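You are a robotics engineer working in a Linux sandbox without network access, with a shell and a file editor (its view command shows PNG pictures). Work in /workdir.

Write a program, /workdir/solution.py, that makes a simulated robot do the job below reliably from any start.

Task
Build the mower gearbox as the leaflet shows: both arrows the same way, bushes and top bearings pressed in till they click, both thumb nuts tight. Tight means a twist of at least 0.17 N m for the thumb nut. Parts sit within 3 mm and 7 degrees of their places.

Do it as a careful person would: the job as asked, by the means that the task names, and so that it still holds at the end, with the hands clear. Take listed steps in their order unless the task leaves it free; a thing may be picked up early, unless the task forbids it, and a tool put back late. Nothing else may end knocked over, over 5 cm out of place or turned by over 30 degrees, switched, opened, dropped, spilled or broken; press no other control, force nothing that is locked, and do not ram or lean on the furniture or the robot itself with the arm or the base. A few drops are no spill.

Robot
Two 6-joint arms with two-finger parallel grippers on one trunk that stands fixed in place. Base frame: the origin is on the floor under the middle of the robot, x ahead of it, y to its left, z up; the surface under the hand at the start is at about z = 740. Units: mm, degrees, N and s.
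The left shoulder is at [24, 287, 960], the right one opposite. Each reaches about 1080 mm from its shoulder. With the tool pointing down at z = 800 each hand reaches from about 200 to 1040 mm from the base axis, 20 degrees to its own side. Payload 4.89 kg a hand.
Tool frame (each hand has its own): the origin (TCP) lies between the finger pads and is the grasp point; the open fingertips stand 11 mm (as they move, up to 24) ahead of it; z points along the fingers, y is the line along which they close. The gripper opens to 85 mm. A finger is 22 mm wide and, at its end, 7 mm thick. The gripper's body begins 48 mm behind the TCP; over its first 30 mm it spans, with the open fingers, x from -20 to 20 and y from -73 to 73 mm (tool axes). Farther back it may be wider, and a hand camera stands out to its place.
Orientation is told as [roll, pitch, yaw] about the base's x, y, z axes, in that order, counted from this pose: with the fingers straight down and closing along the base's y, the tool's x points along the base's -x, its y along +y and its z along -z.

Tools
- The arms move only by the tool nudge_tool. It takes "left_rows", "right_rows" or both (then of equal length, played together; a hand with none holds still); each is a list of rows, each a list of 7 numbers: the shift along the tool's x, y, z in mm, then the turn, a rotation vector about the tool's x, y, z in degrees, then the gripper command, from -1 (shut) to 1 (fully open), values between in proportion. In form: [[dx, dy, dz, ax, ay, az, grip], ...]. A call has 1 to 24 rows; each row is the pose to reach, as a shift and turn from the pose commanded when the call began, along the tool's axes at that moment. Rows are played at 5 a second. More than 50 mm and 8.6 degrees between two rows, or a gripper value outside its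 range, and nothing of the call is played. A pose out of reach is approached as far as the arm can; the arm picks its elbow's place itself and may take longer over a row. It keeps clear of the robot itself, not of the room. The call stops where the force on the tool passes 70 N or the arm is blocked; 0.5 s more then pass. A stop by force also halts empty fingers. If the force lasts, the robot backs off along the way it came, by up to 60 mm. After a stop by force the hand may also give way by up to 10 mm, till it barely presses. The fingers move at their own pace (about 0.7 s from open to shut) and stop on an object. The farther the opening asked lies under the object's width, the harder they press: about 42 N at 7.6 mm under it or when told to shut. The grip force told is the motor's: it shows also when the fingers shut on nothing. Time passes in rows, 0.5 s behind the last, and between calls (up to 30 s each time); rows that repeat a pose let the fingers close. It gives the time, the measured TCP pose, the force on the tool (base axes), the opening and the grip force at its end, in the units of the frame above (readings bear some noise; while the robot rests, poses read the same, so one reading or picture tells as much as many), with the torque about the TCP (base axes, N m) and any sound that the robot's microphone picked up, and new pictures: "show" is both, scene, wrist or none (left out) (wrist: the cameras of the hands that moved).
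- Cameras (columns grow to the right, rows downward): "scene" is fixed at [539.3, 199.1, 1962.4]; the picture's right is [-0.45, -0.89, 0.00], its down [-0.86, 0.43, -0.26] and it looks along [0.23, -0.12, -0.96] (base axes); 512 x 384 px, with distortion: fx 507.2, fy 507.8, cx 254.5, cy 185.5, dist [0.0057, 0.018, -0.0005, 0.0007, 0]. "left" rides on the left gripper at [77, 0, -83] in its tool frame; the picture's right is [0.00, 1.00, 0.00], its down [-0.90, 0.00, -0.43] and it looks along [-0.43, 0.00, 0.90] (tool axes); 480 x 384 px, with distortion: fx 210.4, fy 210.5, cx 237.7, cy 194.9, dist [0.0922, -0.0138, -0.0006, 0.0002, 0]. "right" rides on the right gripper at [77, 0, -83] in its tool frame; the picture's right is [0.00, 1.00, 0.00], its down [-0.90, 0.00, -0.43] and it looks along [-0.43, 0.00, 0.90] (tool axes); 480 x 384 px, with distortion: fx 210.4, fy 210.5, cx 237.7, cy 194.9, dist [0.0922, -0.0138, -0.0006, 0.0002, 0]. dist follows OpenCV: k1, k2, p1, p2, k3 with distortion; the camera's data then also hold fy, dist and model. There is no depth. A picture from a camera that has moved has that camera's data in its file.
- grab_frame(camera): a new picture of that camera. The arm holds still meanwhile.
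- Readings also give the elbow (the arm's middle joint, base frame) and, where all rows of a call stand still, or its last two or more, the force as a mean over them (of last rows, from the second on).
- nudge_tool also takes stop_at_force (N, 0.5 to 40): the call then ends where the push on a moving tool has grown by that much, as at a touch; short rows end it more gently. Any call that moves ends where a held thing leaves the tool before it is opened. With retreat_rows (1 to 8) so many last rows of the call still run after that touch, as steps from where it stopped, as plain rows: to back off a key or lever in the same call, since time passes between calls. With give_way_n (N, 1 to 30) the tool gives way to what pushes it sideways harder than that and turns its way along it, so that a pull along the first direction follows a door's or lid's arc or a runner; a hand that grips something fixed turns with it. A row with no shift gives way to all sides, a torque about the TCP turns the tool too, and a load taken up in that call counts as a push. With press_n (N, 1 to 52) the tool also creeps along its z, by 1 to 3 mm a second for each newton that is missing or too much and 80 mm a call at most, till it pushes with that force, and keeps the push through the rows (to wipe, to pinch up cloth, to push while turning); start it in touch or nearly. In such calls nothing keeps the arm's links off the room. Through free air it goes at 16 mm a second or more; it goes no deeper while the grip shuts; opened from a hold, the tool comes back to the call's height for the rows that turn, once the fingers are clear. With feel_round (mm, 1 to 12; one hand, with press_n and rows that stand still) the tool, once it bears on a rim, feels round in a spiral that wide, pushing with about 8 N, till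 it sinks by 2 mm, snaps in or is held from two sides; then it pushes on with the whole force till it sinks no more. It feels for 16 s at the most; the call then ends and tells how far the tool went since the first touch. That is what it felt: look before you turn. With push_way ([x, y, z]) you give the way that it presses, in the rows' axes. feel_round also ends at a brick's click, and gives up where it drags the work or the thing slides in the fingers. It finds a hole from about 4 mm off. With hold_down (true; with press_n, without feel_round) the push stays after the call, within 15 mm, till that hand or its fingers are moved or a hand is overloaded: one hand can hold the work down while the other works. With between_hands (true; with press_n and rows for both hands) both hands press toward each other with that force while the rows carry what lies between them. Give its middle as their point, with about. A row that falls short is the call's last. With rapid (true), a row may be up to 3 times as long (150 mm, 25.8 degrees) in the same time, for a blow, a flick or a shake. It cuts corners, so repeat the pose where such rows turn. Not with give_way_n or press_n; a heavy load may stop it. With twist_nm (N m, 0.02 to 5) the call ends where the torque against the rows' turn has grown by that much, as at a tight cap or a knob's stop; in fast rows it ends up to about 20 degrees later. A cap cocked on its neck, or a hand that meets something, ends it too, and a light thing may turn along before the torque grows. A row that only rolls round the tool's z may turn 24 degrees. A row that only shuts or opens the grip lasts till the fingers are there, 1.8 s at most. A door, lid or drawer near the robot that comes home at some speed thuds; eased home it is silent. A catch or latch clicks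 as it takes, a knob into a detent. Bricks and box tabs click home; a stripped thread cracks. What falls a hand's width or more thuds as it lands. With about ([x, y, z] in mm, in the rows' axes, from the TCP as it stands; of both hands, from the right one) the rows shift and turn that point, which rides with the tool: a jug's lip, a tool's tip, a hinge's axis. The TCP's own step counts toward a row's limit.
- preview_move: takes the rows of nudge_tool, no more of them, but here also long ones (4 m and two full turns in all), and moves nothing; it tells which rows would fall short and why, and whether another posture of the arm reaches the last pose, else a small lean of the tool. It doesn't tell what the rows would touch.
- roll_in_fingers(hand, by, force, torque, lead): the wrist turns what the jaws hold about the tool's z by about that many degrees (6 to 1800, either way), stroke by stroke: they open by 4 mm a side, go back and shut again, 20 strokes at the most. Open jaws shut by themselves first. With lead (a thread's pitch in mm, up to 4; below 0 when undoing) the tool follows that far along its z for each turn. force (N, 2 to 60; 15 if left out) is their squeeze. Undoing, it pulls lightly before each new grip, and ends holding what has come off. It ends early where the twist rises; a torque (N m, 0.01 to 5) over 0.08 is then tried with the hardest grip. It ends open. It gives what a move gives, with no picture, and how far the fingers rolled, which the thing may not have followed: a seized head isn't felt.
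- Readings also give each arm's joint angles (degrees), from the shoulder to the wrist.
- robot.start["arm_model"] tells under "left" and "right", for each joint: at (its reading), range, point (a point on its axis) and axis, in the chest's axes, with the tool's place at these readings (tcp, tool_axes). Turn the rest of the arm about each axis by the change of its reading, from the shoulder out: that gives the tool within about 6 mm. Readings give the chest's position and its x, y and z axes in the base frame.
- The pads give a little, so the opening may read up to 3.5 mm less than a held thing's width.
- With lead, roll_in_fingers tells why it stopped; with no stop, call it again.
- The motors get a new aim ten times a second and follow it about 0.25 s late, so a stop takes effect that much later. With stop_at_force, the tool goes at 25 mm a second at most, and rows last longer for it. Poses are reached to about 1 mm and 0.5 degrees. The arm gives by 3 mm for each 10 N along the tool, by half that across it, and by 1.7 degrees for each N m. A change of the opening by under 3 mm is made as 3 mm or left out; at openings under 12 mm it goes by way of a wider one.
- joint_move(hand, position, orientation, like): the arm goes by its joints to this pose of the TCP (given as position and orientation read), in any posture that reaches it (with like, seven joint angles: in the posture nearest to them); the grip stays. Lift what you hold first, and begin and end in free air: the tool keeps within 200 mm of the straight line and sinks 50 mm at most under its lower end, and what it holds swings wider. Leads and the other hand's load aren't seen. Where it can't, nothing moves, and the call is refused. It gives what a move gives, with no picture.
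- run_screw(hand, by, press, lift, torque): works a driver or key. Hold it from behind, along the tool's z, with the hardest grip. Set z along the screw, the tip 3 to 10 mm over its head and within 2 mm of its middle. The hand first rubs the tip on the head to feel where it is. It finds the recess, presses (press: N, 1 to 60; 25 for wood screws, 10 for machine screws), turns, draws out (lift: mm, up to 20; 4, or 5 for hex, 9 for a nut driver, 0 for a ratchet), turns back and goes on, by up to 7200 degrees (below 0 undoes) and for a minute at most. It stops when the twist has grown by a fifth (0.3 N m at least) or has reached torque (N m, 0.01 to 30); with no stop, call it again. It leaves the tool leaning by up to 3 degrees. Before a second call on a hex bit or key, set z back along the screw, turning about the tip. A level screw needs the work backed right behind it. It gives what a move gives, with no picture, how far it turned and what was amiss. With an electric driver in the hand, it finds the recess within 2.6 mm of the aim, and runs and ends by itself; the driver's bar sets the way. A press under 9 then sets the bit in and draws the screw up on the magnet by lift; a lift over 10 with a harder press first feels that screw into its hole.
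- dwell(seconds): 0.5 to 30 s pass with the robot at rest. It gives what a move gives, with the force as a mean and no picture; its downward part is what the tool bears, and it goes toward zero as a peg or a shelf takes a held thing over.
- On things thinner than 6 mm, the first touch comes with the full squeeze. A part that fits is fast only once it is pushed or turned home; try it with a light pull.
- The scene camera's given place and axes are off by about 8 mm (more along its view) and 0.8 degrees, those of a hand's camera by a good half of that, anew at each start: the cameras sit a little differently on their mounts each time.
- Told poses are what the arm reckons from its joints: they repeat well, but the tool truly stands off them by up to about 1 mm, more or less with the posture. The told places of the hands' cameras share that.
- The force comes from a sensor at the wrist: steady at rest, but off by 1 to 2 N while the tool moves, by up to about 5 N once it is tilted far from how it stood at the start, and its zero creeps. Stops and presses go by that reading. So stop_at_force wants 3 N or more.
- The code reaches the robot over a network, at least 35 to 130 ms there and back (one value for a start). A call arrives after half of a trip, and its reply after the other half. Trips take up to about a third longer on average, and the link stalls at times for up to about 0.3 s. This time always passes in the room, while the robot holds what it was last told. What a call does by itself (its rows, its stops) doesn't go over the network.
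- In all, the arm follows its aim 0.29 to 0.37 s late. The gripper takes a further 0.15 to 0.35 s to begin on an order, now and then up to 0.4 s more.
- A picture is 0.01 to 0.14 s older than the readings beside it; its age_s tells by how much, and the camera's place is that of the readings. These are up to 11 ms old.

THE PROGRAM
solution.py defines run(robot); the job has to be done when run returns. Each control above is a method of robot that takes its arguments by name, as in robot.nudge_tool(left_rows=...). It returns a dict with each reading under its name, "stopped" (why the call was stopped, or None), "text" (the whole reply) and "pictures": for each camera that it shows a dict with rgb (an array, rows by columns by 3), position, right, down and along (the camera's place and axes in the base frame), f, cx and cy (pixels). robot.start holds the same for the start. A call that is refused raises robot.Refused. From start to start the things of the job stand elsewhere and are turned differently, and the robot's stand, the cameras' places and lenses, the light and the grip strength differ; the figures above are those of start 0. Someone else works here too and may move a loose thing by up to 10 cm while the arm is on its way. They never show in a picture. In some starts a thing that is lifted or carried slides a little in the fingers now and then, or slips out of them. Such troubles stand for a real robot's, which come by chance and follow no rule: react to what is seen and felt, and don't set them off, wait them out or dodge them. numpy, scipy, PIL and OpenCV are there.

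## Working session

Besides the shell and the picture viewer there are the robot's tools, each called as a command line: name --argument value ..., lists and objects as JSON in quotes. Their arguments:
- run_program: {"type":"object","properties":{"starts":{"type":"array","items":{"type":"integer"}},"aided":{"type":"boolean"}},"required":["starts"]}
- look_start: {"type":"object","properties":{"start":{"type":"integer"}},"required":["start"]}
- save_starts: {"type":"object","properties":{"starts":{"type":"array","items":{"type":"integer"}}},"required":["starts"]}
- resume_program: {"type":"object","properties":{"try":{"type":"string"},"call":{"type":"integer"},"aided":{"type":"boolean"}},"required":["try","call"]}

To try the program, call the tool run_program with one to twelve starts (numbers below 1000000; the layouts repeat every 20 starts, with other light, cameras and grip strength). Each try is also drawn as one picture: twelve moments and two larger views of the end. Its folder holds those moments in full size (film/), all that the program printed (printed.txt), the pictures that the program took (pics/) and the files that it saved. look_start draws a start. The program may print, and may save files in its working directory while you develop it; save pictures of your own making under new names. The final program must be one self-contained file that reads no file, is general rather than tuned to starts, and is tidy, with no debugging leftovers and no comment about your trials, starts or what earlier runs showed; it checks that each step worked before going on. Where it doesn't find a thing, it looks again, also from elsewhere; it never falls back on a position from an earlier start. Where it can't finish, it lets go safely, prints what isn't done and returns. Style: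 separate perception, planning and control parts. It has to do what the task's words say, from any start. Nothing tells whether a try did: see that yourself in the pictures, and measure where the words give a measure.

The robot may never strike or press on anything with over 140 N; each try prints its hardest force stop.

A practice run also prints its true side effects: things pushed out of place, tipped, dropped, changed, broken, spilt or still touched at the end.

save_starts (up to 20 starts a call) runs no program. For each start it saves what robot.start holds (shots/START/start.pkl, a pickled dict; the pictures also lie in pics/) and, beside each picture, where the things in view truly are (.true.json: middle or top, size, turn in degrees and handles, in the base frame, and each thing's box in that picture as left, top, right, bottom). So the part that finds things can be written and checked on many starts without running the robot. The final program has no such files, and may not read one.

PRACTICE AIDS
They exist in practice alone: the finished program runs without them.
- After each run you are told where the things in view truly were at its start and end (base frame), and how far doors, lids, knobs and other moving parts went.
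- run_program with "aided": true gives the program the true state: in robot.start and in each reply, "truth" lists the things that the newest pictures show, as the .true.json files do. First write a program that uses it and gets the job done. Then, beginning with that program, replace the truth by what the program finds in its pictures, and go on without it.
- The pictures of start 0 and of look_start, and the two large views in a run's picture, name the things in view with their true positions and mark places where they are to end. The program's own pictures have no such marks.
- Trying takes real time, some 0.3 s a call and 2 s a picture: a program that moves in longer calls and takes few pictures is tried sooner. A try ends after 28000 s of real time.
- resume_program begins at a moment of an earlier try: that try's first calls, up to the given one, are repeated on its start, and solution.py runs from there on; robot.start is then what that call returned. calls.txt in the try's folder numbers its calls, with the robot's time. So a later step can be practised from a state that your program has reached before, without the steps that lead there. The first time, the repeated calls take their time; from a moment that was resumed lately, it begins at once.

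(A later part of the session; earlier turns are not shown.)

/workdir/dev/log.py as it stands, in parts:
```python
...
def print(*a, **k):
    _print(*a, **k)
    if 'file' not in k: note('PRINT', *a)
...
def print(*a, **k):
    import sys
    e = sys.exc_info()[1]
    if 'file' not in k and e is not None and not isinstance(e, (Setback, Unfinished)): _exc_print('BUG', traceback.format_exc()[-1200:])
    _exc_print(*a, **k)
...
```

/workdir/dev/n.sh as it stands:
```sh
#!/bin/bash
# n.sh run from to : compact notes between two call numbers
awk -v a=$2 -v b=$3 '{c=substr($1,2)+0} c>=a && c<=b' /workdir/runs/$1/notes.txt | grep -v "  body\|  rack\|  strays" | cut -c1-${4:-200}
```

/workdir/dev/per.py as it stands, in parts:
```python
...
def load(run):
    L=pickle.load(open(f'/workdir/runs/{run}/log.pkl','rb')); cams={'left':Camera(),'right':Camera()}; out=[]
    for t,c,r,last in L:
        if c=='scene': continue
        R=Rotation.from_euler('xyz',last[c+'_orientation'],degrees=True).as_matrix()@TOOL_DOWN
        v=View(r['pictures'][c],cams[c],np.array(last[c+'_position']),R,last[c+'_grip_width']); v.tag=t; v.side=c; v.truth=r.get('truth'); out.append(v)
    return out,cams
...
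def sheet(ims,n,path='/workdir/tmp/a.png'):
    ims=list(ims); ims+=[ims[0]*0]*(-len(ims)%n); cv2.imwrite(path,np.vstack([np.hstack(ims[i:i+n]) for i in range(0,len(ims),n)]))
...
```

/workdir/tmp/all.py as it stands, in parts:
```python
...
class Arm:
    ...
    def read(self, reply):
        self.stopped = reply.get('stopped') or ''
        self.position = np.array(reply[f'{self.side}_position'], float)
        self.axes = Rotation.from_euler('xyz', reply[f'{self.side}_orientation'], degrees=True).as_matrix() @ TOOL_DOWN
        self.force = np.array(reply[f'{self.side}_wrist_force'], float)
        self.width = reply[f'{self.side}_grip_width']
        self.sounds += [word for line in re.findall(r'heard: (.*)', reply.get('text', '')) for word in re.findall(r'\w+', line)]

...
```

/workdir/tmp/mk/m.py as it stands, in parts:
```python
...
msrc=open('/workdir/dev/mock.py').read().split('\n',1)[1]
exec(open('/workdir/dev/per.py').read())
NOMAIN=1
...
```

```bash
cd /workdir; echo "== 6"; dev/n.sh 030_start6 1900 2300 190 | grep -v "STEP" | head -40; echo; dev/n.sh 030_start6 3070 3500 190 | grep -v "STEP" | head -30
```

```text
== 6
[1900 3858]   locate small gear [639.14 281.25 740.  ] moved [-0.52 -0.7   0.  ]
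[1903 3864]   picked left small gear yaw 105 tilt 0 lean 0 w 22.4 [-0.7 -0.9  0.5] tips 11.6
[1906 3873] FORCED SLIP small gear foot [741.03  20.26 850.8 ] w 0.0 local [ 43.18   0.05 110.8 ]
[1909 3877] PRINT small gear: the small gear has slipped out of the fingers
[1924 3920]   examined 3 small gear [741.2  44.6 758. ] yaw 0 tilt 0 0.62 1.12 truth ([741.0, 47.0, 768.0], 178)
[1924 3920] FORCED STROKE small gear [741.2  44.6 758. ] yaw 0 tilt 0 [66.96 -4.93 18.  ]
[1924 3920] PRINT small gear: the small gear could not be taken where it lay
[1938 3974]   examined 3 small gear [741.7  44.6 758. ] yaw 0 tilt 0 0.64 0.99 truth ([741.0, 47.0, 768.0], 178)
[1944 3989]   examined 3 small gear [717. 160. 740.] yaw 10 tilt 88 0.19 0.33 truth ([741.0, 47.0, 768.0], 178)
[2000 4099]   examined 3 small gear [1060.   266.2  740. ] yaw 280 tilt 84 0.73 1.26 truth ([741.0, 47.0, 768.0], 178)
[2005 4111]   picked left small gear yaw 490 tilt -44 lean 84 w 14.4 [-7.8 -1.9  9.1] tips 7.9
[2009 4118] PRINT small gear: the small gear is caught on something
[2025 4161]   examined 3 small gear [973.5 202.5 765.8] yaw 150 tilt 92 0.48 0.9 truth ([741.0, 47.0, 768.0], 178)
[2031 4175]   examined 3 small gear [1070.5  273.2  740. ] yaw 40 tilt 92 0.29 0.6 truth ([741.0, 47.0, 768.0], 178)
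[2087 4281]   examined 3 small gear [741.2  44.8 758. ] yaw 0 tilt 0 0.67 1.16 truth ([741.0, 47.0, 768.0], 178)
[2090 4286]   locate small gear [742.39  45.67 758.  ] moved [1.22 0.84 0.  ]
[2095 4295] PRINT small gear: the fingers did not find the small gear
[2110 4337]   examined 3 small gear [742.2  45.1 758. ] yaw 0 tilt 0 0.64 0.93 truth ([742.0, 47.0, 768.0], 178)
[2116 4350]   examined 3 small gear [627.5 -47.  740. ] yaw 190 tilt 118 0.2 0.33 truth ([742.0, 47.0, 768.0], 178)
[2172 4464]   examined 3 small gear [1042.8  227.   740. ] yaw 22 tilt 86 0.49 0.56 truth ([742.0, 47.0, 768.0], 178)
[2179 4482]   examined 3 small gear [ 775.5 -373.   740. ] yaw 0 tilt 180 0.28 0.59 truth ([742.0, 47.0, 768.0], 178)
[2182 4488]   locate small gear [740.9   45.45 758.  ] moved [-1.26  0.36  0.  ]
[2187 4497] PRINT small gear: the fingers did not find the small gear
[2202 4547]   examined 3 small gear [740.9  44.4 758. ] yaw 0 tilt 180 0.47 1.03 truth ([741.0, 46.0, 768.0], 178)
[2208 4562]   examined 3 small gear [717.5 160.5 740. ] yaw 6 tilt 87 0.18 0.29 truth ([741.0, 46.0, 768.0], 178)
[2265 4673]   examined 3 small gear [740.9  44.6 758. ] yaw 0 tilt 180 0.47 1.03 truth ([741.0, 46.0, 768.0], 178)
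[2265 4673] PRINT small gear: the small gear could not be taken where it lay
[2279 4739]   examined 3 small gear [748.2  45.1 759.6] yaw 3 tilt 86 0.34 1.04 truth ([741.0, 46.0, 768.0], 178)
[2285 4753]   examined 3 small gear [591.8  81.  740. ] yaw 180 tilt 89 0.3 0.31 truth ([741.0, 46.0, 768.0], 178)

[3072 6740]   locate pulley [657.11 -89.31 740.  ] moved [0.11 0.69 0.  ]
[3075 6746]   picked right pulley yaw 168 tilt 0 lean 0 w 21.7 [0.8 0.5 0.9] tips 15.8
[3077 6751]    !! right nudge_tool [739.3, 23.5, 904.1] [0.6, 0.3, 0.2] 28.9 ['thud']  []
[3078 6752]    !! right nudge_tool [739.4, 23.6, 903.7] [0.8, 0.4, 0.3] 0.0 ['thud, thud, thud']  []
[3078 6752] FORCED SLIP pulley foot [739.36  23.54 863.6 ] w 0.0 local [ 43.42   0.21 123.6 ]
[3081 6757] PRINT pulley: the pulley has slipped out of the fingers
[3146 6895]   examined 3 pulley [794.5 250.2 740. ] yaw 24 tilt 148 0.4 0.77 truth ([-5317.0, -3364.0, 25.0], 90)
[3152 6908] FORCED STROKE pulley [794.5 250.2 740. ] yaw 24 tilt 148 [ 253.81 -100.63    0.  ]
[3157 6938]   stroked left from [783.89 289.85 766.6 ] 285 0 wanted [  8.02 -29.94   0.  ] made [  8.01 -29.85  -0.  ]
[3157 6938] PRINT pulley: the pulley could not be taken where it lay
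[3174 6988]   examined 3 pulley [808.3 236.1 740. ] yaw 234 tilt 148 0.38 0.72 truth ([-5317.0, -3364.0, 25.0], 90)
[3180 7002]   examined 3 pulley [807.5 227.6 740. ] yaw 111 tilt 148 0.39 0.73 truth ([-5317.0, -3364.0, 25.0], 90)
[3292 7232] PRINT pulley: the fingers did not find the pulley
[3309 7285]   examined 3 pulley [803.8 232.6 740. ] yaw 0 tilt 180 0.36 0.7 truth []
[3315 7298]   examined 3 pulley [804.8 242.1 740. ] yaw 101 tilt 147 0.28 0.4 truth []
[3377 7428]   examined 3 pulley [800.2 230.  740. ] yaw 26 tilt 148 0.36 0.73 truth []
[3433 7537] PRINT pulley: the fingers did not find the pulley
[3450 7587]   examined 3 pulley [807.  235.8 740. ] yaw 236 tilt 148 0.37 0.72 truth []
[3456 7598]   examined 3 pulley [806.  232.2 740. ] yaw 0 tilt 0 0.36 0.62 truth []
```

```bash
cd /workdir; for f in runs/0[23]*/notes.txt; do grep -B3 -A2 "left the tool" $f | awk -v f=$f 'BEGIN{RS="--\n"} {if ($0 !~ /FORCED/) {n=split($0,L,"\n"); s=""; for(i=1;i<=n;i++) if (L[i] ~ /picked|left the tool|slipped/) s=s " | " substr(L[i],1,105); print substr(f,6,12), s}}'; done | cut -c1-330 | head -70
```

```text
021_start2/n  | [149 256]    !! left nudge_tool [764.0, -99.3, 790.3] [0.1, -1.0, 1.7] 13.1 [] stopped in row 1 (left han
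021_start2/n  | [368 740]    !! left nudge_tool [784.4, -61.5, 832.6] [0.1, -0.3, 0.2] 30.8 [] stopped in row 3 (left han | [377 758]    !! left nudge_tool [761.7, -98.5, 831.9] [-0.5, -0.6, -0.2] 28.9 [] stopped in row 3 (left h
021_start2/n  | [401 817]   picked right thumb nut yaw -127 tilt 0 w 22.8 [-0.1 -0.2 -1.4] | [402 819]    !! right nudge_tool [770.2, -365.8, 917.1] [-0.5, 0.1, -0.5] 0.0 [] stopped in row 5 (right  | [403 821] PRINT putting in a thumb nut: a part has slipped out of the fingers
021_start2/n  | [514 1377]    !! right nudge_tool [809.7, -25.5, 864.9] [-0.4, -0.1, -0.7] 32.9 [] stopped in row 3 (righ
021_start4/n  | [133 219]    !! right nudge_tool [665.0, 74.7, 809.4] [-0.3, 0.0, -0.9] 0.0 [] stopped in row 6 (right ha | [134 220]   picked right bush yaw -121 tilt 0 w 0.0 [-0.2  0.  -0.9] | [135 224] PRINT putting in a bush: a part has slipped out of the fingers
021_start5/n  | [207 381]    !! left nudge_tool [894.6, 274.7, 808.3] [0.5, -0.1, 0.2] 0.0 [] stopped in row 6 (left hand | [208 382]   picked left bush yaw 29 tilt 0 w 0.0 [ 0.7 -0.5  0.1] | [209 385] PRINT putting in a bush: a part has slipped out of the fingers
022_start11/  | [141 243]   picked right large gear yaw 135 tilt 0 lean 0 w 21.1 [-1.3 -1.4  1. ] tips 13.0 | [143 246]    !! right nudge_tool [752.9, 125.8, 879.2] [-0.3, 0.2, 0.6] 0.0 ['thud'] stopped in row 6 (ri | [146 250] trouble the large gear has slipped out of the fingers
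023_start0/n  | [348 677]   picked left double gear yaw 0 tilt 0 lean 0 w 22.3 [ 0.6 -0.3  0.7] tips 24.4 | [349 679]    !! left nudge_tool [715.8, 452.8, 820.0] [0.5, -0.4, 0.1] 0.0 [] stopped in row 6 (left hand | [352 684] PRINT double gear: the double gear has slipped out of the fingers
023_start4/n  | [462 1209]   picked right top bearing yaw 19 tilt 0 lean 0 w 24.7 [-0.3  0.3  0. ] tips 9.3 | [464 1214]    !! right nudge_tool [721.1, -122.8, 916.5] [-0.6, -0.2, -0.6] 0.0 ['thud'] stopped in row 1 | [467 1218] PRINT top bearing: the top bearing has slipped out of the fingers
023_start5/n  | [181 333]   picked right dowel yaw -32 tilt 0 lean 0 w 11.5 [0.  0.2 0.5] tips 12.5 | [183 338]    !! right nudge_tool [790.3, -45.4, 859.8] [0.2, 0.1, -0.4] 0.0 [] stopped in row 10 (right h | [186 342] PRINT dowel: the dowel has slipped out of the fingers
023_start6/n  | [527 1266]    !! right nudge_tool [745.7, -20.2, 865.4] [0.2, 0.2, -0.8] 32.5 [] stopped in row 3 (right 
023_start6/n  | [552 1309]    !! right nudge_tool [754.2, -62.6, 864.9] [0.1, 0.0, -0.7] 29.3 [] stopped in row 3 (right 
024_start2/n  | [452 955]   picked left bush yaw 100 tilt -7.0 lean 180 w 21.3 [-0.5  0.1 -0.5] tips 4.4 | [453 957]    !! left nudge_tool [729.1, 323.5, 803.2] [-0.8, -1.1, -0.9] 0.0 [] stopped in row 6 (left ha | [456 961] PRINT bush: the bush has slipped out of the fingers
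024_start2/n  | [680 1484]   picked left bush yaw 40 tilt -7.0 lean 180 w 20.7 [-0.9 -0.1  0.3] tips 4.4 | [681 1486]    !! left nudge_tool [735.8, 325.1, 803.2] [-1.4, -0.1, -0.5] 0.0 [] stopped in row 6 (left h | [684 1490] PRINT bush: the bush has slipped out of the fingers
025_start0/n  | [179 347]   picked right bush yaw -76 tilt 0 lean 0 w 21.6 [-0.8  0.   0.9] tips 10.6 | [183 356]    !! right nudge_tool [742.7, -14.6, 836.4] [-0.7, 0.4, 0.8] 0.0 [] stopped in row 7 (right ha | [186 361] PRINT bush: the bush has slipped out of the fingers
025_start1/n  | [679 1657]    !! right nudge_tool [777.0, -39.3, 861.2] [0.5, -0.6, 0.0] 31.7 [] stopped in row 3 (right 
025_start2/n  | [206 428]   picked right bush yaw 60 tilt 0 lean 0 w 21.7 [-0.2 -0.2  0.9] tips 10.1 | [208 432]    !! right nudge_tool [834.3, -442.1, 860.2] [-0.7, -0.1, 0.2] 0.0 [] stopped in row 5 (right  | [211 436] PRINT bush: the bush has slipped out of the fingers
025_start2/n  | [304 635]   picked left bush yaw 83 tilt 0 lean 0 w 20.7 [-0.6 -0.8 -0.3] tips 10.2 | [305 637]    !! left nudge_tool [792.1, 389.0, 808.8] [-0.2, -0.2, -0.5] 0.0 [] stopped in row 6 (left ha | [308 641] PRINT bush: the bush has slipped out of the fingers
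025_start3/n  | [808 1920]    !! left nudge_tool [773.9, -14.8, 866.6] [-0.1, 1.4, -0.3] 32.0 [] stopped in row 3 (left h
025_start5/n  | [108 198]   picked left bush yaw -180 tilt 0 lean 0 w 21.1 [ 0.4  0.3 -0.1] tips 10.7 | [110 203]    !! left nudge_tool [706.9, 4.6, 860.4] [0.5, -0.2, 0.1] 0.0 [] stopped in row 9 (left hand): | [113 207] PRINT bush: the bush has slipped out of the fingers
025_start5/n  | [252 545]   picked right bush yaw 132 tilt 0 lean 0 w 21.6 [0.5 0.2 0.2] tips 10.4 | [254 549]    !! right nudge_tool [725.9, -128.5, 885.3] [0.0, 0.1, -0.1] 0.0 ['thud'] stopped in row 5 (r | [257 553] PRINT bush: the bush has slipped out of the fingers
026_start11/  | [99 170]   picked right bush yaw 182 tilt 0 lean 0 w 21.6 [-0.3  0.   0.9] tips 10.4 | [101 177]    !! right nudge_tool [767.1, -0.9, 812.7] [-0.4, 0.1, 0.5] 0.0 [] stopped in row 22 (right ha | [104 181] PRINT bush: the bush has slipped out of the fingers
026_start11/  | [345 653]    !! left nudge_tool [681.0, 9.0, 825.2] [-0.9, -0.3, 0.1] 28.8 [] stopped in row 3 (left hand | [356 672]    !! left nudge_tool [723.8, 4.3, 836.7] [-0.4, -0.4, 0.0] 29.1 [] stopped in row 3 (left hand
026_start13/  | [110 206]   picked left bush yaw 93 tilt 0 lean 0 w 20.9 [ 0.3 -0.3  0. ] tips 10.2 | [112 214]    !! left nudge_tool [701.4, -62.3, 841.1] [0.5, 0.4, 0.2] 0.0 [] stopped in row 24 (left hand | [115 218] PRINT bush: the bush has slipped out of the fingers
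026_start13/  | [248 512]   picked left dowel yaw -104 tilt 0 lean 0 w 11.5 [ 0.1  0.  -0.3] tips 13.8 | [250 517]    !! left nudge_tool [898.6, 223.4, 892.3] [0.1, 0.1, -0.6] 0.0 [] stopped in row 8 (left hand | [253 521] PRINT dowel: the dowel has slipped out of the fingers
026_start8/n  | [252 433]   picked left dowel yaw -156 tilt 0 lean 0 w 12.0 [0.3 0.1 0.6] tips 13.1 | [254 440]    !! left nudge_tool [784.5, -12.2, 825.0] [0.1, 0.9, -0.3] 0.0 [] stopped in row 22 (left han | [257 444] PRINT dowel: the dowel has slipped out of the fingers
026_start9/n  | [543 1405]    !! right nudge_tool [782.0, -160.1, 866.1] [0.1, -0.9, 0.6] 33.2 [] stopped in row 3 (right
027_start14/  | [208 368]   picked left bush yaw 139 tilt 0 lean 0 w 21.4 [0.3 0.7 1.1] tips 11.0 | [210 373]    !! left nudge_tool [806.9, 12.9, 822.5] [-0.2, 1.2, 0.8] 0.0 [] stopped in row 11 (left hand | [213 377] PRINT bush: the bush has slipped out of the fingers
027_start14/  | [338 637]   picked left dowel yaw -52 tilt 0 lean 0 w 12.1 [-0.3  1.2  1.3] tips 12.9 | [339 639]    !! left nudge_tool [681.7, 30.2, 810.9] [-0.4, 1.3, 1.8] 0.0 [] stopped in row 6 (left hand) | [342 642] PRINT dowel: the dowel has slipped out of the fingers
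027_start14/  | [409 780]   picked left short shaft yaw -95 tilt 0 lean 0 w 9.8 [-0.4  1.7  0.6] tips 56.1 | [411 785]    !! left nudge_tool [846.9, 118.5, 855.6] [0.3, 1.8, 0.6] 0.0 [] stopped in row 10 (left hand | [414 789] PRINT short shaft: the short shaft has slipped out of the fingers
027_start14/  | [667 1679]    !! right nudge_tool [772.4, 46.8, 858.2] [-0.9, 0.8, -1.5] 30.0 [] stopped in row 3 (right 
027_start15/  | [269 480]    !! left nudge_tool [783.1, -29.8, 809.3] [0.2, 0.1, -0.7] 29.9 [] stopped in row 3 (left han
027_start15/  | [315 575]   picked left long shaft yaw 69 tilt 0 lean 0 w 10.0 [ 0.1 -0.5 -0.5] tips 75.2 | [317 578]    !! left nudge_tool [878.0, 172.8, 885.0] [0.4, 0.3, -0.5] 0.0 [] stopped in row 6 (left hand | [320 582] PRINT long shaft: the long shaft has slipped out of the fingers
027_start16/  | [614 1574]    !! right nudge_tool [778.7, -36.0, 859.6] [0.5, -1.0, 0.2] 31.3 [] stopped in row 3 (right 
027_start16/  | [724 1800]   picked right pulley yaw -43 tilt 0 lean 0 w 20.7 [ 0.6 -1.6  0.9] tips 15.7 | [725 1803]    !! right nudge_tool [684.5, -269.1, 814.1] [0.3, -1.8, 0.0] 0.0 [] stopped in row 6 (right  | [728 1807] PRINT pulley: the pulley has slipped out of the fingers
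027_start18/  | [204 357]   picked left dowel yaw 143 tilt 0 lean 0 w 12.0 [-0.3  0.5 -0.1] tips 11.8 | [206 365]    !! left nudge_tool [757.7, 173.0, 842.5] [0.3, 0.2, -0.4] 0.0 [] stopped in row 24 (left han | [209 369] PRINT dowel: the dowel has slipped out of the fingers
027_start18/  | [360 647]   picked left short shaft yaw -90 tilt 0 lean 0 w 10.0 [0.5 0.2 0.6] tips 56.4 | [362 651]    !! left nudge_tool [854.8, 200.5, 857.2] [0.4, -0.4, 0.2] 0.0 [] stopped in row 8 (left hand | [365 655] PRINT short shaft: the short shaft has slipped out of the fingers
027_start18/  | [714 1502]   picked left large gear yaw 134 tilt 0 lean 0 w 22.0 [0.4 0.4 0.5] tips 13.2 | [716 1507]    !! left nudge_tool [767.4, -42.1, 881.5] [0.1, 0.2, 0.1] 0.0 [] stopped in row 11 (left han | [719 1512] PRINT large gear: the large gear has slipped out of the fingers
027_start19/  | [278 541]   picked left dowel yaw -153 tilt 0 lean 0 w 11.8 [0.  0.7 0.7] tips 12.9 | [280 547]    !! left nudge_tool [664.4, 130.5, 811.2] [-0.3, 0.4, -0.8] 0.0 [] stopped in row 18 (left ha | [283 552] PRINT dowel: the dowel has slipped out of the fingers
027_start19/  | [342 673]   picked left long shaft yaw -16 tilt 0 lean 0 w 10.0 [-0.3  0.3 -0.1] tips 76.2 | [344 679]    !! left nudge_tool [804.1, 74.7, 876.2] [-0.3, 0.3, -0.6] 0.0 [] stopped in row 17 (left han | [347 683] PRINT long shaft: the long shaft has slipped out of the fingers
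027_start19/  | [535 1288]   picked right thumb nut yaw -88 tilt 0 lean 0 w 22.9 [-0.5  0.7  1.8] tips 4.4 | [536 1289]    !! right nudge_tool [704.3, -77.6, 789.8] [-0.3, -0.1, -0.3] 0.0 [] stopped in row 4 (right | [539 1293] PRINT thumb nut: the thumb nut has slipped out of the fingers
029_start0/n  | [109 188]   picked right thumb nut yaw 175 tilt 0 lean 0 w 23.3 [-0.2  0.3  0.9] tips 3.4 | [110 190]    !! right nudge_tool [694.4, 27.1, 797.1] [-0.6, -0.2, 0.2] 0.0 [] stopped in row 6 (right ha | [113 194] PRINT base: the thumb nut has slipped out of the fingers
029_start0/n  | [1501 3539]   picked right thumb nut yaw -55 tilt 0 lean 0 w 23.3 [ 0.6 -0.1  0.8] tips 4.1 | [1503 3546]    !! right nudge_tool [793.6, 67.8, 836.6] [0.0, -0.4, 0.0] 0.0 [] stopped in row 18 (right  | [1506 3550] PRINT thumb nut: the thumb nut has slipped out of the fingers
029_start0/n  | [1694 4110]   picked left top bearing yaw 121 tilt -19 lean 0 w 24.0 [1.  0.7 0.5] tips 7.8 | [1698 4123]    !! left nudge_tool [778.1, -10.5, 850.3] [1.7, 1.1, 1.2] 0.0 [] stopped in row 10 (left ha | [1701 4128] PRINT top bearing: the top bearing has slipped out of the fingers
029_start2/n  | [1219 2353]   picked left large gear yaw -124 tilt 0 lean 0 w 22.4 [-1.1 -0.2  1.3] tips 13.3 | [1220 2355]    !! left nudge_tool [689.0, 237.6, 799.1] [-0.8, 0.0, 0.0] 0.0 [] stopped in row 4 (left ha | [1223 2359] PRINT large gear: the large gear has slipped out of the fingers
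029_start3/n  | [1154 2689]    !! right nudge_tool [777.6, 27.5, 860.3] [-1.0, 0.8, 1.0] 29.6 [] stopped in row 3 (right 
029_start4/n  | [97 163]   picked right large gear yaw 172 tilt 0 lean 0 w 22.0 [-0.4 -0.3  0.8] tips 13.2 | [99 168]    !! right nudge_tool [708.2, 141.0, 810.9] [0.1, -0.4, 0.0] 0.0 [] stopped in row 12 (right ha | [102 173] PRINT base: the large gear has slipped out of the fingers
029_start5/n  | [883 1899]   picked left small gear yaw 143 tilt -19 lean 0 w 21.1 [ 1.1 -0.6  1. ] tips 11.5 | [885 1903]    !! left nudge_tool [968.7, 147.9, 821.8] [0.9, 0.4, 0.3] 0.0 [] stopped in row 7 (left hand | [888 1907] PRINT small gear: the small gear has slipped out of the fingers
029_start5/n  | [1125 2571]   picked right thumb nut yaw 179 tilt 0 lean 0 w 23.6 [1.1 0.6 0.7] tips 4.0 | [1126 2573]    !! right nudge_tool [716.2, -114.6, 802.1] [0.4, -0.1, 0.1] 0.0 [] stopped in row 6 (right | [1129 2577] PRINT thumb nut: the thumb nut has slipped out of the fingers
029_start5/n  | [1188 2701]   picked right thumb nut yaw -46 tilt 0 lean 0 w 23.6 [1.2 0.1 0.1] tips 4.2 | [1189 2703]    !! right nudge_tool [716.7, -114.1, 802.4] [0.6, 0.1, 0.5] 0.0 [] stopped in row 6 (right  | [1192 2707] PRINT thumb nut: the thumb nut has slipped out of the fingers
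030_start11/  | [443 852]   picked left large gear yaw 62 tilt 0 lean 0 w 21.1 [-0.9  0.1  1. ] tips 13.2 | [445 856]    !! left nudge_tool [820.3, 166.1, 831.8] [-0.9, -0.5, 0.3] 0.0 [] stopped in row 7 (left han | [448 860] PRINT long shaft: the large gear has slipped out of the fingers
030_start6/n  | [291 590]    !! right nudge_tool [759.4, -62.1, 790.0] [0.0, 0.1, 0.9] 14.8 [] stopped in row 1 (right ha
030_start9/n  | [720 1606]    !! right nudge_tool [766.4, -34.9, 774.9] [-0.4, -0.7, 1.2] 0.0 [] stopped in row 2 (right 
030_start9/n  | [2274 4946]    !! right nudge_tool [868.2, -153.9, 857.5] [0.3, 0.4, 0.6] 30.8 [] stopped in row 3 (right
```

```bash
cd /workdir; cat > dev/v.py <<'EOF'
# v.py run call call ... : the pictures nearest to these calls
exec(open('/workdir/dev/per.py').read())
L=pickle.load(open(f'/workdir/runs/{sys.argv[1]}/log.pkl','rb')); ims=[]
for c in map(int,sys.argv[2:]):
    e=min(L,key=lambda e:abs(e['call']-c)); im=cv2.imdecode(e['pic']['rgb'],1)[:,:,::-1].copy()
    cv2.putText(im,str(e['call']),(5,20),0,0.6,(0,255,0),1); ims.append(im); print(e['call'],e['side'],e['position'],e['pic']['position'])
sheet(ims,min(3,len(ims)))
EOF
python3 dev/v.py 030_start6 1996 1998 2000; cp tmp/a.png tmp/b.png; python3 dev/v.py 030_start9 1823 1826 1829 1840 1842 1843; grep -n "^18[234]" runs/030_start9/calls.txt | head -30 | cut -c1-200; dev/n.sh 030_start9 1750 1832 400 | tail; grep "strays" runs/030_start9/notes.txt | tail -2 | cut -c1-400; grep noted runs/030_start9/notes.txt | cut -c1-420; grep noted runs/030_start6/notes.txt | cut -c1-420
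```

```text
1996 left [1029.   257.6  815.9] [1026.5  255.7  928.3]
1998 left [1018.9  254.6  795.8] [1042.6  262.4  905.8]
2000 left [1044.1  276.6  795.1] [1063.4  259.6  905.2]
1823 right [ 912.9 -371.1  844.5] [ 986.8 -352.   928.3]
1825 right [ 938.3 -373.9  844.8] [ 869.  -341.   928.3]
1827 right [ 929.6 -355.2  844.9] [ 909.  -429.4  928.3]
1839 left [1004.7  540.1  868.7] [1018.1  561.   978.5]
1841 left [1001.2  601.8  883.3] [1054.1  599.9  983. ]
1843 left [991.5 601.5 864. ] [990.  601.3 976.5]
182:182 366.4 s nudge_tool
183:183 367.2 s nudge_tool
184:184 367.3 s grab_frame
1820:1820 3717.5 s grab_frame
1821:1821 3730.0 s nudge_tool
1822:1822 3734.3 s nudge_tool
1823:1823 3734.3 s grab_frame
1824:1824 3737.6 s nudge_tool
1825:1825 3737.6 s grab_frame
1826:1826 3740.5 s nudge_tool
1827:1827 3740.6 s grab_frame
1828:1828 3745.7 s nudge_tool
1829:1829 3746.7 s nudge_tool
1830:1830 3748.6 s nudge_tool
1831:1831 3750.7 s nudge_tool
1832:1832 3752.1 s nudge_tool
1833:1833 3754.7 s nudge_tool
1834:1834 3758.2 s nudge_tool
1835:1835 3758.2 s grab_frame
1836:1836 3761.8 s nudge_tool
1837:1837 3762.9 s nudge_tool
1838:1838 3766.2 s nudge_tool
1839:1839 3766.2 s grab_frame
1840:1840 3771.1 s nudge_tool
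1841:1841 3771.2 s grab_frame
1842:1842 3773.3 s nudge_tool
1843:1843 3773.3 s grab_frame
1844:1844 3778.6 s nudge_tool
1845:1845 3780.0 s nudge_tool
1846:1846 3781.3 s nudge_tool
[1765 3639]   examined 3 spacer [ 621.2 -379.   740. ] yaw 0 tilt 0 0.19 0.51 truth ([868.0, -153.0, 772.0], 0)
[1771 3653]   examined 3 spacer [ 994.5 -100.   740. ] yaw 169 tilt 99 0.07 -0.41 truth ([868.0, -153.0, 772.0], 0)
[1827 3740]   examined 3 spacer [ 927.8 -370.2  782.7] yaw 20 tilt 103 0.17 0.27 truth ([868.0, -153.0, 772.0], 0)
[1827 3740]   examined 24 spacer [1042.5  600.   743.2] yaw 134 tilt 87 0.31 0.7 truth ([868.0, -153.0, 772.0], 0)
[1830 3749]    !! left nudge_tool [838.2, 568.4, 1001.6] [1.3, -0.6, -1.6] 33.6 [] stopped in row 7 (left hand): the arm was blocked []
[1831 3751]    !! left nudge_tool [849.5, 550.5, 1006.0] [0.7, 0.5, -1.9] 33.6 [] stopped in row 4 (left hand): the arm was blocked (forearm on something outside) []
[1832 3752]    !! left nudge_tool [868.9, 552.6, 1008.4] [0.8, 0.0, -1.8] 33.6 [] stopped in row 5 (left hand): the arm was blocked []
[1832 3752] PRINT spacer: the left arm is held up on its way
[2301 4986]   strays top bearing 3 last [ 829.14 -173.21  740.  ] [('top bearing [ 841.6 -223.5  740. ] yaw 0 tilt 0', 0.73, 1.36), ('top bearing [ 824.9 -196.7  799.8] yaw 93 tilt 90', 0.27, 0.67), ('top bearing [ 867.6 -154.   814. ] yaw 0 tilt 180', 0.62, 0.62)]
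[2387 5162]   strays pulley 3 last [ 855.47 -187.22  740.  ] [('pulley [ 842.5 -230.2  740. ] yaw 0 tilt 180', 0.77, 1.5), ('pulley [ 852.2 -214.5  741.4] yaw 228 tilt 145', 0.37, 0.64), ('pulley [ 591.5 -171.   740. ] yaw 186 tilt 147', 0.37, 0.73)]
[91 126]   noted 44 missing [] cover Frame(place=array([ 965.58, -405.77,  739.58]), yaw=101.6489003980035) rack Frame(place=array([836.88,  52.53, 740.  ]), yaw=109.43048180512238) leaflet (array([1073., -376.,  740.]), array([1082.,   41.,  740.])) [('long shaft', [824.0, 90.0]), ('short shaft', [837.0, 53.0]), ('short shaft', [850.0, 15.0]), ('top bearing', [982.0, -65.0]), ('top bearing', [857.0, -275.0]), ('top 
[91 132]   noted 44 missing [] cover Frame(place=array([ 935.63, -340.43,  739.72]), yaw=294.93669748294076) rack Frame(place=array([936.58, 167.17, 740.  ]), yaw=62.078920400586966) leaflet (array([1085., -139.,  740.]), array([1052.,  239.,  740.])) [('long shaft', [955.0, 203.0]), ('short shaft', [937.0, 167.0]), ('short shaft', [918.0, 132.0]), ('top bearing', [696.0, -169.0]), ('top bearing', [628.0, 13.0]), ('t
```

View /workdir/tmp/b.png

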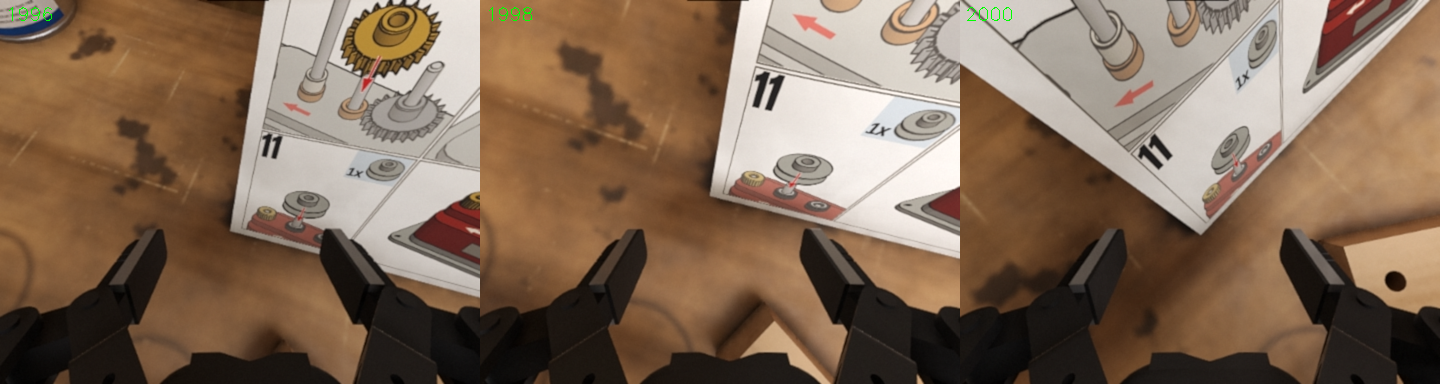

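View /workdir/tmp/a.png

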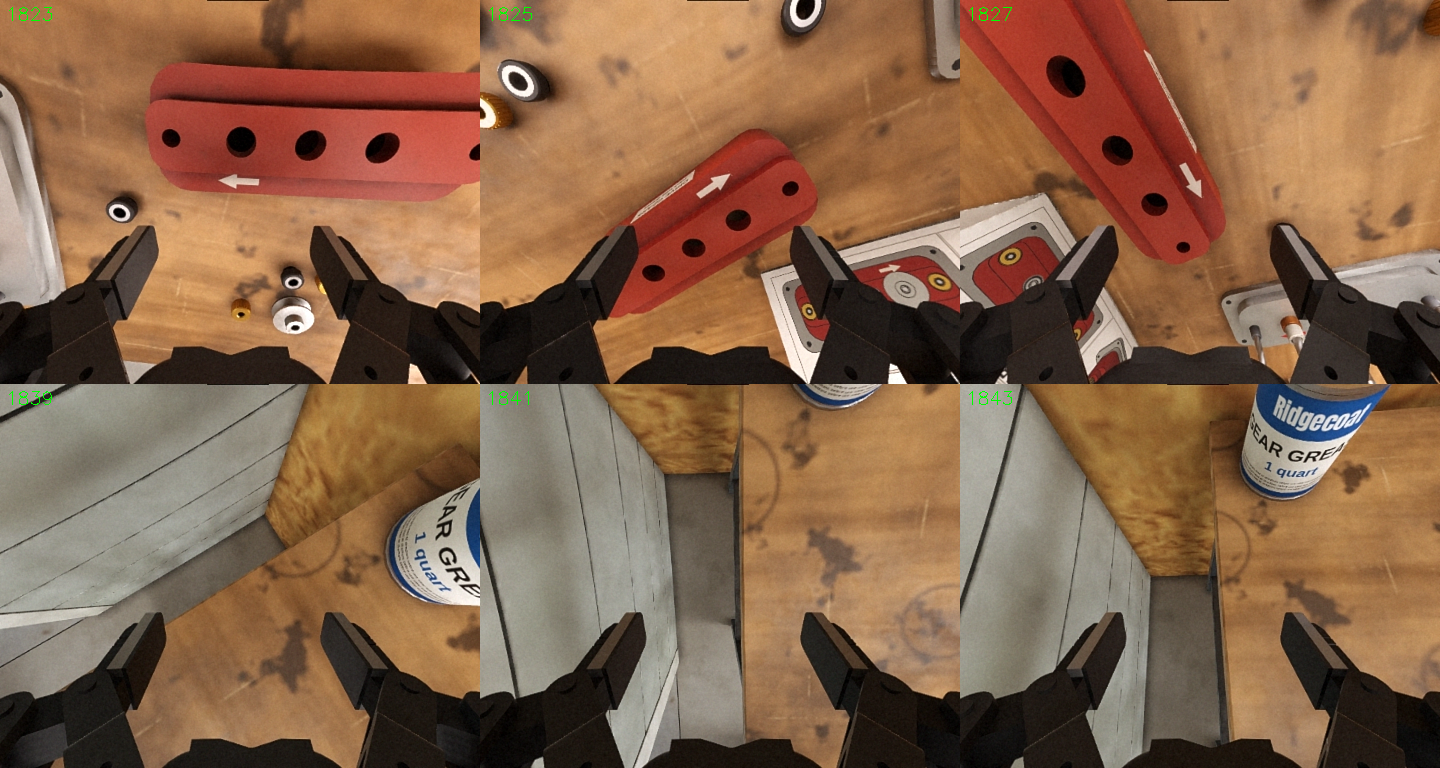

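View /workdir/runs/030_start9/film.png

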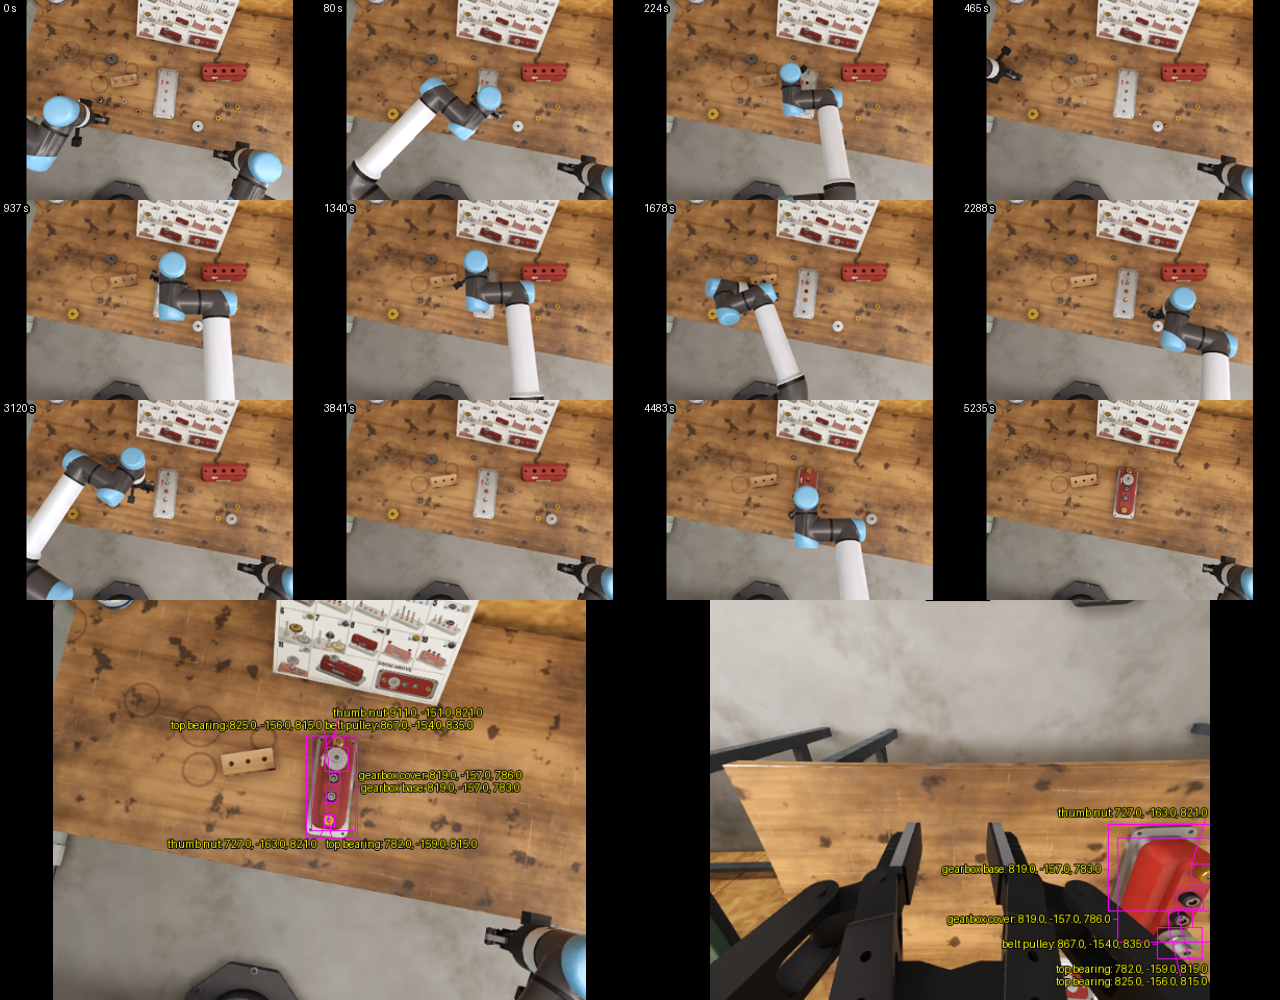

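```bash
cd /workdir; dev/n.sh 030_start8 125 335 170 | head -30; echo; dev/n.sh 030_start10 165 420 170 | head -34; grep -l "blocked" runs/*/notes.txt
```

```text
[127 219]   lowered 20.1 end 19.6 yaw 93 F [0.  0.  0.6] w 21.6
[129 222] FORCED LOW SLIP bush at 20.100941345699425
[131 224] PRINT bush: the bush has slipped out of the fingers (low)
[146 263]   examined 3 bush [772.   71.1 748. ] yaw 0 tilt 0 0.8 2.2 truth ([771.0, 71.0, 758.0], 0)
[151 275]   stroked left from [742.96  71.14 785.1 ] 90 0 wanted [76.  0.  0.] made [ 7.44  0.16 -0.  ]
[151 275] PRINT bush: the bush could not be taken where it lay
[166 313]   examined 3 bush [773.2  71.4 748. ] yaw 0 tilt 0 0.84 2.15 truth ([772.0, 71.0, 758.0], 0)
[171 325]   stroked left from [744.21  71.39 785.1 ] 90 0 wanted [76.  0.  0.] made [ 7.99  0.11 -0.  ]
[171 325] PRINT bush: the bush could not be taken where it lay
[186 364]   examined 3 bush [775.2  71.4 748. ] yaw 0 tilt 0 0.83 1.99 truth ([774.0, 71.0, 758.0], 0)
[191 375]   stroked left from [746.21  71.39 785.1 ] 90 0 wanted [76.  0.  0.] made [12.49 -0.29  0.  ]
[191 375] PRINT bush: the bush could not be taken where it lay
[206 414]   examined 3 bush [778.   72.6 758. ] yaw 0 tilt 180 0.59 2.0 truth ([777.0, 71.0, 758.0], 0)
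[211 427]   picked left bush yaw 240 tilt -52.0 lean -180 w 21.2 [ 0.  -0.4 -1. ] tips 0.1
[215 438]   lowered 2.5 end -0.9 yaw -53 F [ 0.2 -1.1 -0.1] w 21.2
[217 441]   set down [ 741. -174.  740.] -53 38
[234 486]   examined 3 bush [ 748.2 -179.2  740. ] yaw 308 tilt 92 0.59 1.36 truth ([748.0, -180.0, 750.0], 90)
[238 495]   picked right bush yaw 308 tilt 38.0 lean 92 w 22.0 [-0.3 -1.7  0.3] tips 3.4
[242 505]   lowered -0.1 end -3.5 yaw -51 F [0.1 2.8 1.7] w 22.0
[244 508]   set down [ 741. -174.  740.] -51 -52
[259 549]   examined 3 bush [ 740.8 -173.2  740. ] yaw 0 tilt 0 0.78 1.56 truth ([740.0, -173.0, 749.0], 0)
[266 560]   locate bush [651.64 225.91 740.  ] moved [1.11 0.46 0.  ]
[269 566]   picked left bush yaw 129 tilt 0 lean 0 w 20.8 [0.7 0.6 0.4] tips 10.3
[273 576]   lowered 16.8 end 5.0 yaw 93 F [ 0.6 -1.4 -0.5] w 20.8
[276 580]   lowered 9.4 end 5.0 yaw 93 F [ 0.3 -2.1 -0.2] w 20.8
[283 591]   bears 1.21 F [0.3 0.  1.2] w 13.2
[284 593]    !! left nudge_tool [777.5, 71.7, 790.4] [-5.4, 2.3, 21.6] 14.0 ['snap']  []
[284 593]   pressed True 26.02 F [-5.4  2.3 21.6] w 14.0
[287 597] STEP bush cpu 135
[295 608]   locate bush [ 740.88 -173.14  740.  ] moved [0.13 0.11 0.  ]

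[165 299]   lowered 22.6 end 22.3 yaw 93 F [-0.4  0.1 -0.2] w 21.6
[167 301] FORCED LOW SLIP bush at 22.59888421776884
[169 304] PRINT bush: the bush has slipped out of the fingers (low)
[184 347]   examined 3 bush [760.4  44.7 748. ] yaw 0 tilt 0 0.84 2.31 truth ([760.0, 45.0, 758.0], 0)
[189 360]   stroked left from [734.42  44.67 785.1 ] 0 0 wanted [76.  0.  0.] made [ 5.08 -0.27 -0.  ]
[189 360] PRINT bush: the bush could not be taken where it lay
[204 402]   examined 3 bush [761.9  44.4 748. ] yaw 0 tilt 0 0.84 2.17 truth ([762.0, 45.0, 758.0], 0)
[209 416]   stroked left from [735.92  44.42 785.1 ] 0 0 wanted [76.  0.  0.] made [ 4.78  0.08 -0.  ]
[209 416] PRINT bush: the bush could not be taken where it lay
[224 458]   examined 3 bush [764.4  44.8 758. ] yaw 0 tilt 180 0.57 1.97 truth ([764.0, 45.0, 758.0], 0)
[229 470]   stroked left from [738.45  44.75 784.6 ] 0 0 wanted [76.  0.  0.] made [ 4.45 -0.05 -0.  ]
[229 470] PRINT bush: the bush could not be taken where it lay
[244 512]   examined 3 bush [765.2  44.2 754. ] yaw 0 tilt 0 0.62 1.94 truth ([767.0, 45.0, 758.0], 0)
[247 518]   locate bush [766.76  44.21 754.  ] moved [1.59 0.04 0.  ]
[252 528] PRINT bush: the fingers did not find the bush
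[267 571]   examined 3 bush [767.2  44.4 758. ] yaw 0 tilt 180 0.61 1.92 truth ([767.0, 45.0, 758.0], 0)
[271 581]   picked left bush yaw 60 tilt 38.0 lean 180 w 20.8 [0.8 1.4 0.9] tips -0.1
[275 593]   lowered 3.7 end 0.4 yaw 44 F [0.3 0.  1.3] w 20.8
[277 595]   set down [717. 330. 740.] 44 -52
[292 634]   examined 3 bush [707.8 324.5 740. ] yaw 224 tilt 91 0.53 1.38 truth ([708.0, 325.0, 750.0], 90)
[292 634] FORCED STROKE bush [707.8 324.5 740. ] yaw 224 tilt 91 [282.12  37.52   0.  ]
[297 648]   stroked left from [681.75 324.5  766.6 ] 0 0 wanted [76.  0.  0.] made [76.15  0.2   0.  ]
[297 648] PRINT bush: the bush could not be taken where it lay
[312 687]   examined 3 bush [777.9 327.4 740. ] yaw 260 tilt 92 0.46 1.33 truth ([778.0, 328.0, 750.0], 90)
[316 699]   picked left bush yaw 260 tilt 38.0 lean 92 w 21.9 [-0.3 -0.4  1.1] tips 3.1
[320 710]   lowered -0.1 end -3.5 yaw -95 F [ 1.5  0.4 -1.2] w 21.9
[322 712]   set down [777. 354. 740.] -95 -52
[337 753]   examined 3 bush [776.8 354.  740. ] yaw 0 tilt 0 0.73 1.57 truth ([777.0, 355.0, 749.0], 0)
[344 765]   locate bush [669.09  41.57 740.  ] moved [ 0.09 -0.43  0.  ]
[347 771]   picked left bush yaw 84 tilt 0 lean 0 w 21.9 [-0.9 -0.1  0.5] tips 10.3
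[351 780]   lowered 9.2 end 5.0 yaw 93 F [-0.5 -1.1 -0.2] w 21.9
[358 792]   bears 1.32 F [-0.2 -1.   0.8] w 13.5
[359 794]    !! left nudge_tool [767.2, 44.1, 790.3] [-5.7, 2.6, 23.0] 10.8 ['snap']  []
[359 794]   pressed True 25.93 F [-5.7  2.6 23. ] w 10.8
runs/030_start9/notes.txt
```

```bash
cd /workdir; sed -n 1,200p dev/mock.py | cut -c1-220 | head -80; cat dev/ed.py
```

```text
exec(open('/workdir/dev/per.py').read())
import traceback
NAMES={'bronze bush':BUSH,'hollow dowel':DOWEL,'gear spacer':SPACER,'large gear':LARGE_GEAR,'double gear':DOUBLE_GEAR,'small gear':SMALL_GEAR,'top bearing':BEARING,'belt pulley':PULLEY,'thumb nut':NUT}
class Robot:
    class Refused(Exception): pass
    def __init__(s,n):
        s.start=pickle.load(open(f'/workdir/shots/{n%20}/start.pkl','rb')); s.clock=0
        s.P={h:np.array(s.start[h+'_position'],float) for h in('left','right')}; s.R={h:TOOL_DOWN.copy() for h in s.P}; s.w={h:85. for h in s.P}; s.want=22
    def reply(s,stopped=None,text=''):
        r=dict(stopped=stopped,text=text,clock=s.clock)
        for h in s.P:
            r[h+'_position']=s.P[h]; r[h+'_orientation']=Rotation.from_matrix(s.R[h]@TOOL_DOWN).as_euler('xyz',degrees=True); r[h+'_wrist_force']=r[h+'_moment']=[0,0,0]; r[h+'_grip_width']=s.w[h]
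        return r
    def nudge_tool(s,left_rows=None,right_rows=None,rapid=False,press_n=None,**k):
        h='left' if left_rows else 'right'; rows=np.array(left_rows or right_rows); assert len(rows)<=24
        prev=np.zeros(7); m=3 if rapid else 1
        arm=s.job.arms[h=='right']
        for r in rows:
            assert np.linalg.norm(r[:3]-prev[:3])<=50*m,'step'
            assert np.degrees((Rotation.from_rotvec(prev[3:6],degrees=True).inv()*Rotation.from_rotvec(r[3:6],degrees=True)).magnitude())<=8.6*m,'turn'
            prev=r
        s.P[h]=s.P[h]+s.R[h]@r[:3]; s.R[h]=s.R[h]@Rotation.from_rotvec(r[3:6],degrees=True).as_matrix()
        s.w[h]=(r[6]+1)*42.5 if r[6]>-1 else s.want; s.clock+=len(rows)/5+.6
        return s.reply(text='heard: snap' if press_n else '')
    def roll_in_fingers(s,hand,**k):
        s.w[hand]=34; s.P[hand]=s.P[hand]-6.2*UP; s.clock+=160; return s.reply('the twist at the wrist rose to the torque asked for')
def stock(self):
    th={}
    for f in glob.glob(f'/workdir/shots/{N%20}/pics/*.true.json'):
        for t in json.load(open(f))['things']: th.setdefault((t['name'],round(t['centre'][0]/5),round(t['centre'][1]/5)),t)
    sc=self.scene; g=lambda n:[t for t in th.values() if t['name']==n]
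    def fr(t): return Frame(np.r_[t['centre'][:2],740.]+6*heading(t['yaw']+180),t['yaw']+180)
    sc.base=fr(g('gearbox base')[0]); sc.cover=fr(g('gearbox cover')[0])
    L=np.r_[g('long shaft')[0]['centre'][:2],740.]; S=min((np.r_[t['centre'][:2],740.] for t in g('short shaft')),key=lambda p:apart(p,L))
    sc.rack=Frame(S,np.degrees(np.arctan2(*(L-S)[1::-1])))
    sc.loose=[Part(seat.kind, sc.rack.point(RACK_HOLES[k], 0, RACK_FLOOR)) for k, seat in enumerate(SHAFT_SEATS)]
    sc.loose+=[Part(NAMES[t['name']],np.r_[t['centre'][:2],740.]) for t in th.values() if t['name'] in NAMES]
    sc.leaflet=(np.array([1085.,-200,740]),np.array([1075.,250,740]))
    rng=np.random.default_rng(N)
    for k in sc.missing():
        while True:
            p=np.array([rng.uniform(615,1000),rng.uniform(-450,200),740])
            if np.linalg.norm((sc.obstacles()-p)[:,:2],axis=1).min()>k.radius+22: break
        sc.loose.append(Part(k,p))
Scout.take_stock=stock
Arm.look=lambda s:None
Scout.confirm_part=lambda s,part,g:s.crew.go(g.arm,g.look,g.hold.opening)
def measure(s,body,arm,pose,opening=None): s.crew.go(arm,pose,opening); s.measured_by=arm; return getattr(s.scene,body.name)
Scout.measure=measure
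EV=[]
_c=Crew.close_on
def close_on(s,arm,hold,foot,yaw):
    arm.robot.want=hold.width; EV.append(f'{arm.side[0]}{int(hold.width)}'+(f'/{int(hold.tilt)}' if hold.tilt else '')); _c(s,arm,hold,foot,yaw)
Crew.close_on=close_on
_s=Crew.set_down
def sd(s,*a): EV[-1]+='*'; _s(s,*a)
Crew.set_down=sd
_l=Crew.lower
Crew.lower=lambda s,arm,place,yaw,end,c:_l(s,arm,place,yaw,end+4.5 if end>0 else 0,c)
_b=Crew.bear_on
Crew.bear_on=lambda s,*a:_b(s,*a)*0
_sl=Crew.slide
def sl(s,f,g,shift): r=_sl(s,f,g,shift); EV[-1]+=str(shift[:2].astype(int)); return r
Crew.slide=sl
_i=Job.__init__
def init(s,robot): _i(s,robot); robot.job=s
Job.__init__=init
for N in map(int,sys.argv[1:]) if __name__=='__main__' and 'NOMAIN' not in globals() else []:
    t0=time.time(); EV.clear(); r=Robot(N); print('==',N,end=' ')
    try: run(r)
    except Exception: print(traceback.format_exc()[-700:])
    print('  ',' '.join(EV),'clock',round(r.clock),'cpu',round(time.time()-t0))
def sub(path, old, new):
    path='/workdir/'+path
    s=open(path).read(); assert s.count(old)==1,(path,old,s.count(old)); open(path,'w').write(s.replace(old,new))
K,V,B,P,S,H,C,L,A,W,R,J='src/05_kit.py src/10_view.py src/12_base.py src/14_parts.py src/16_strays.py src/20_reach.py src/22_scene.py src/24_plans.py src/30_arm.py src/32_crew.py src/38_scout.py src/40_job.py'.split()
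G='dev/log.py'
```

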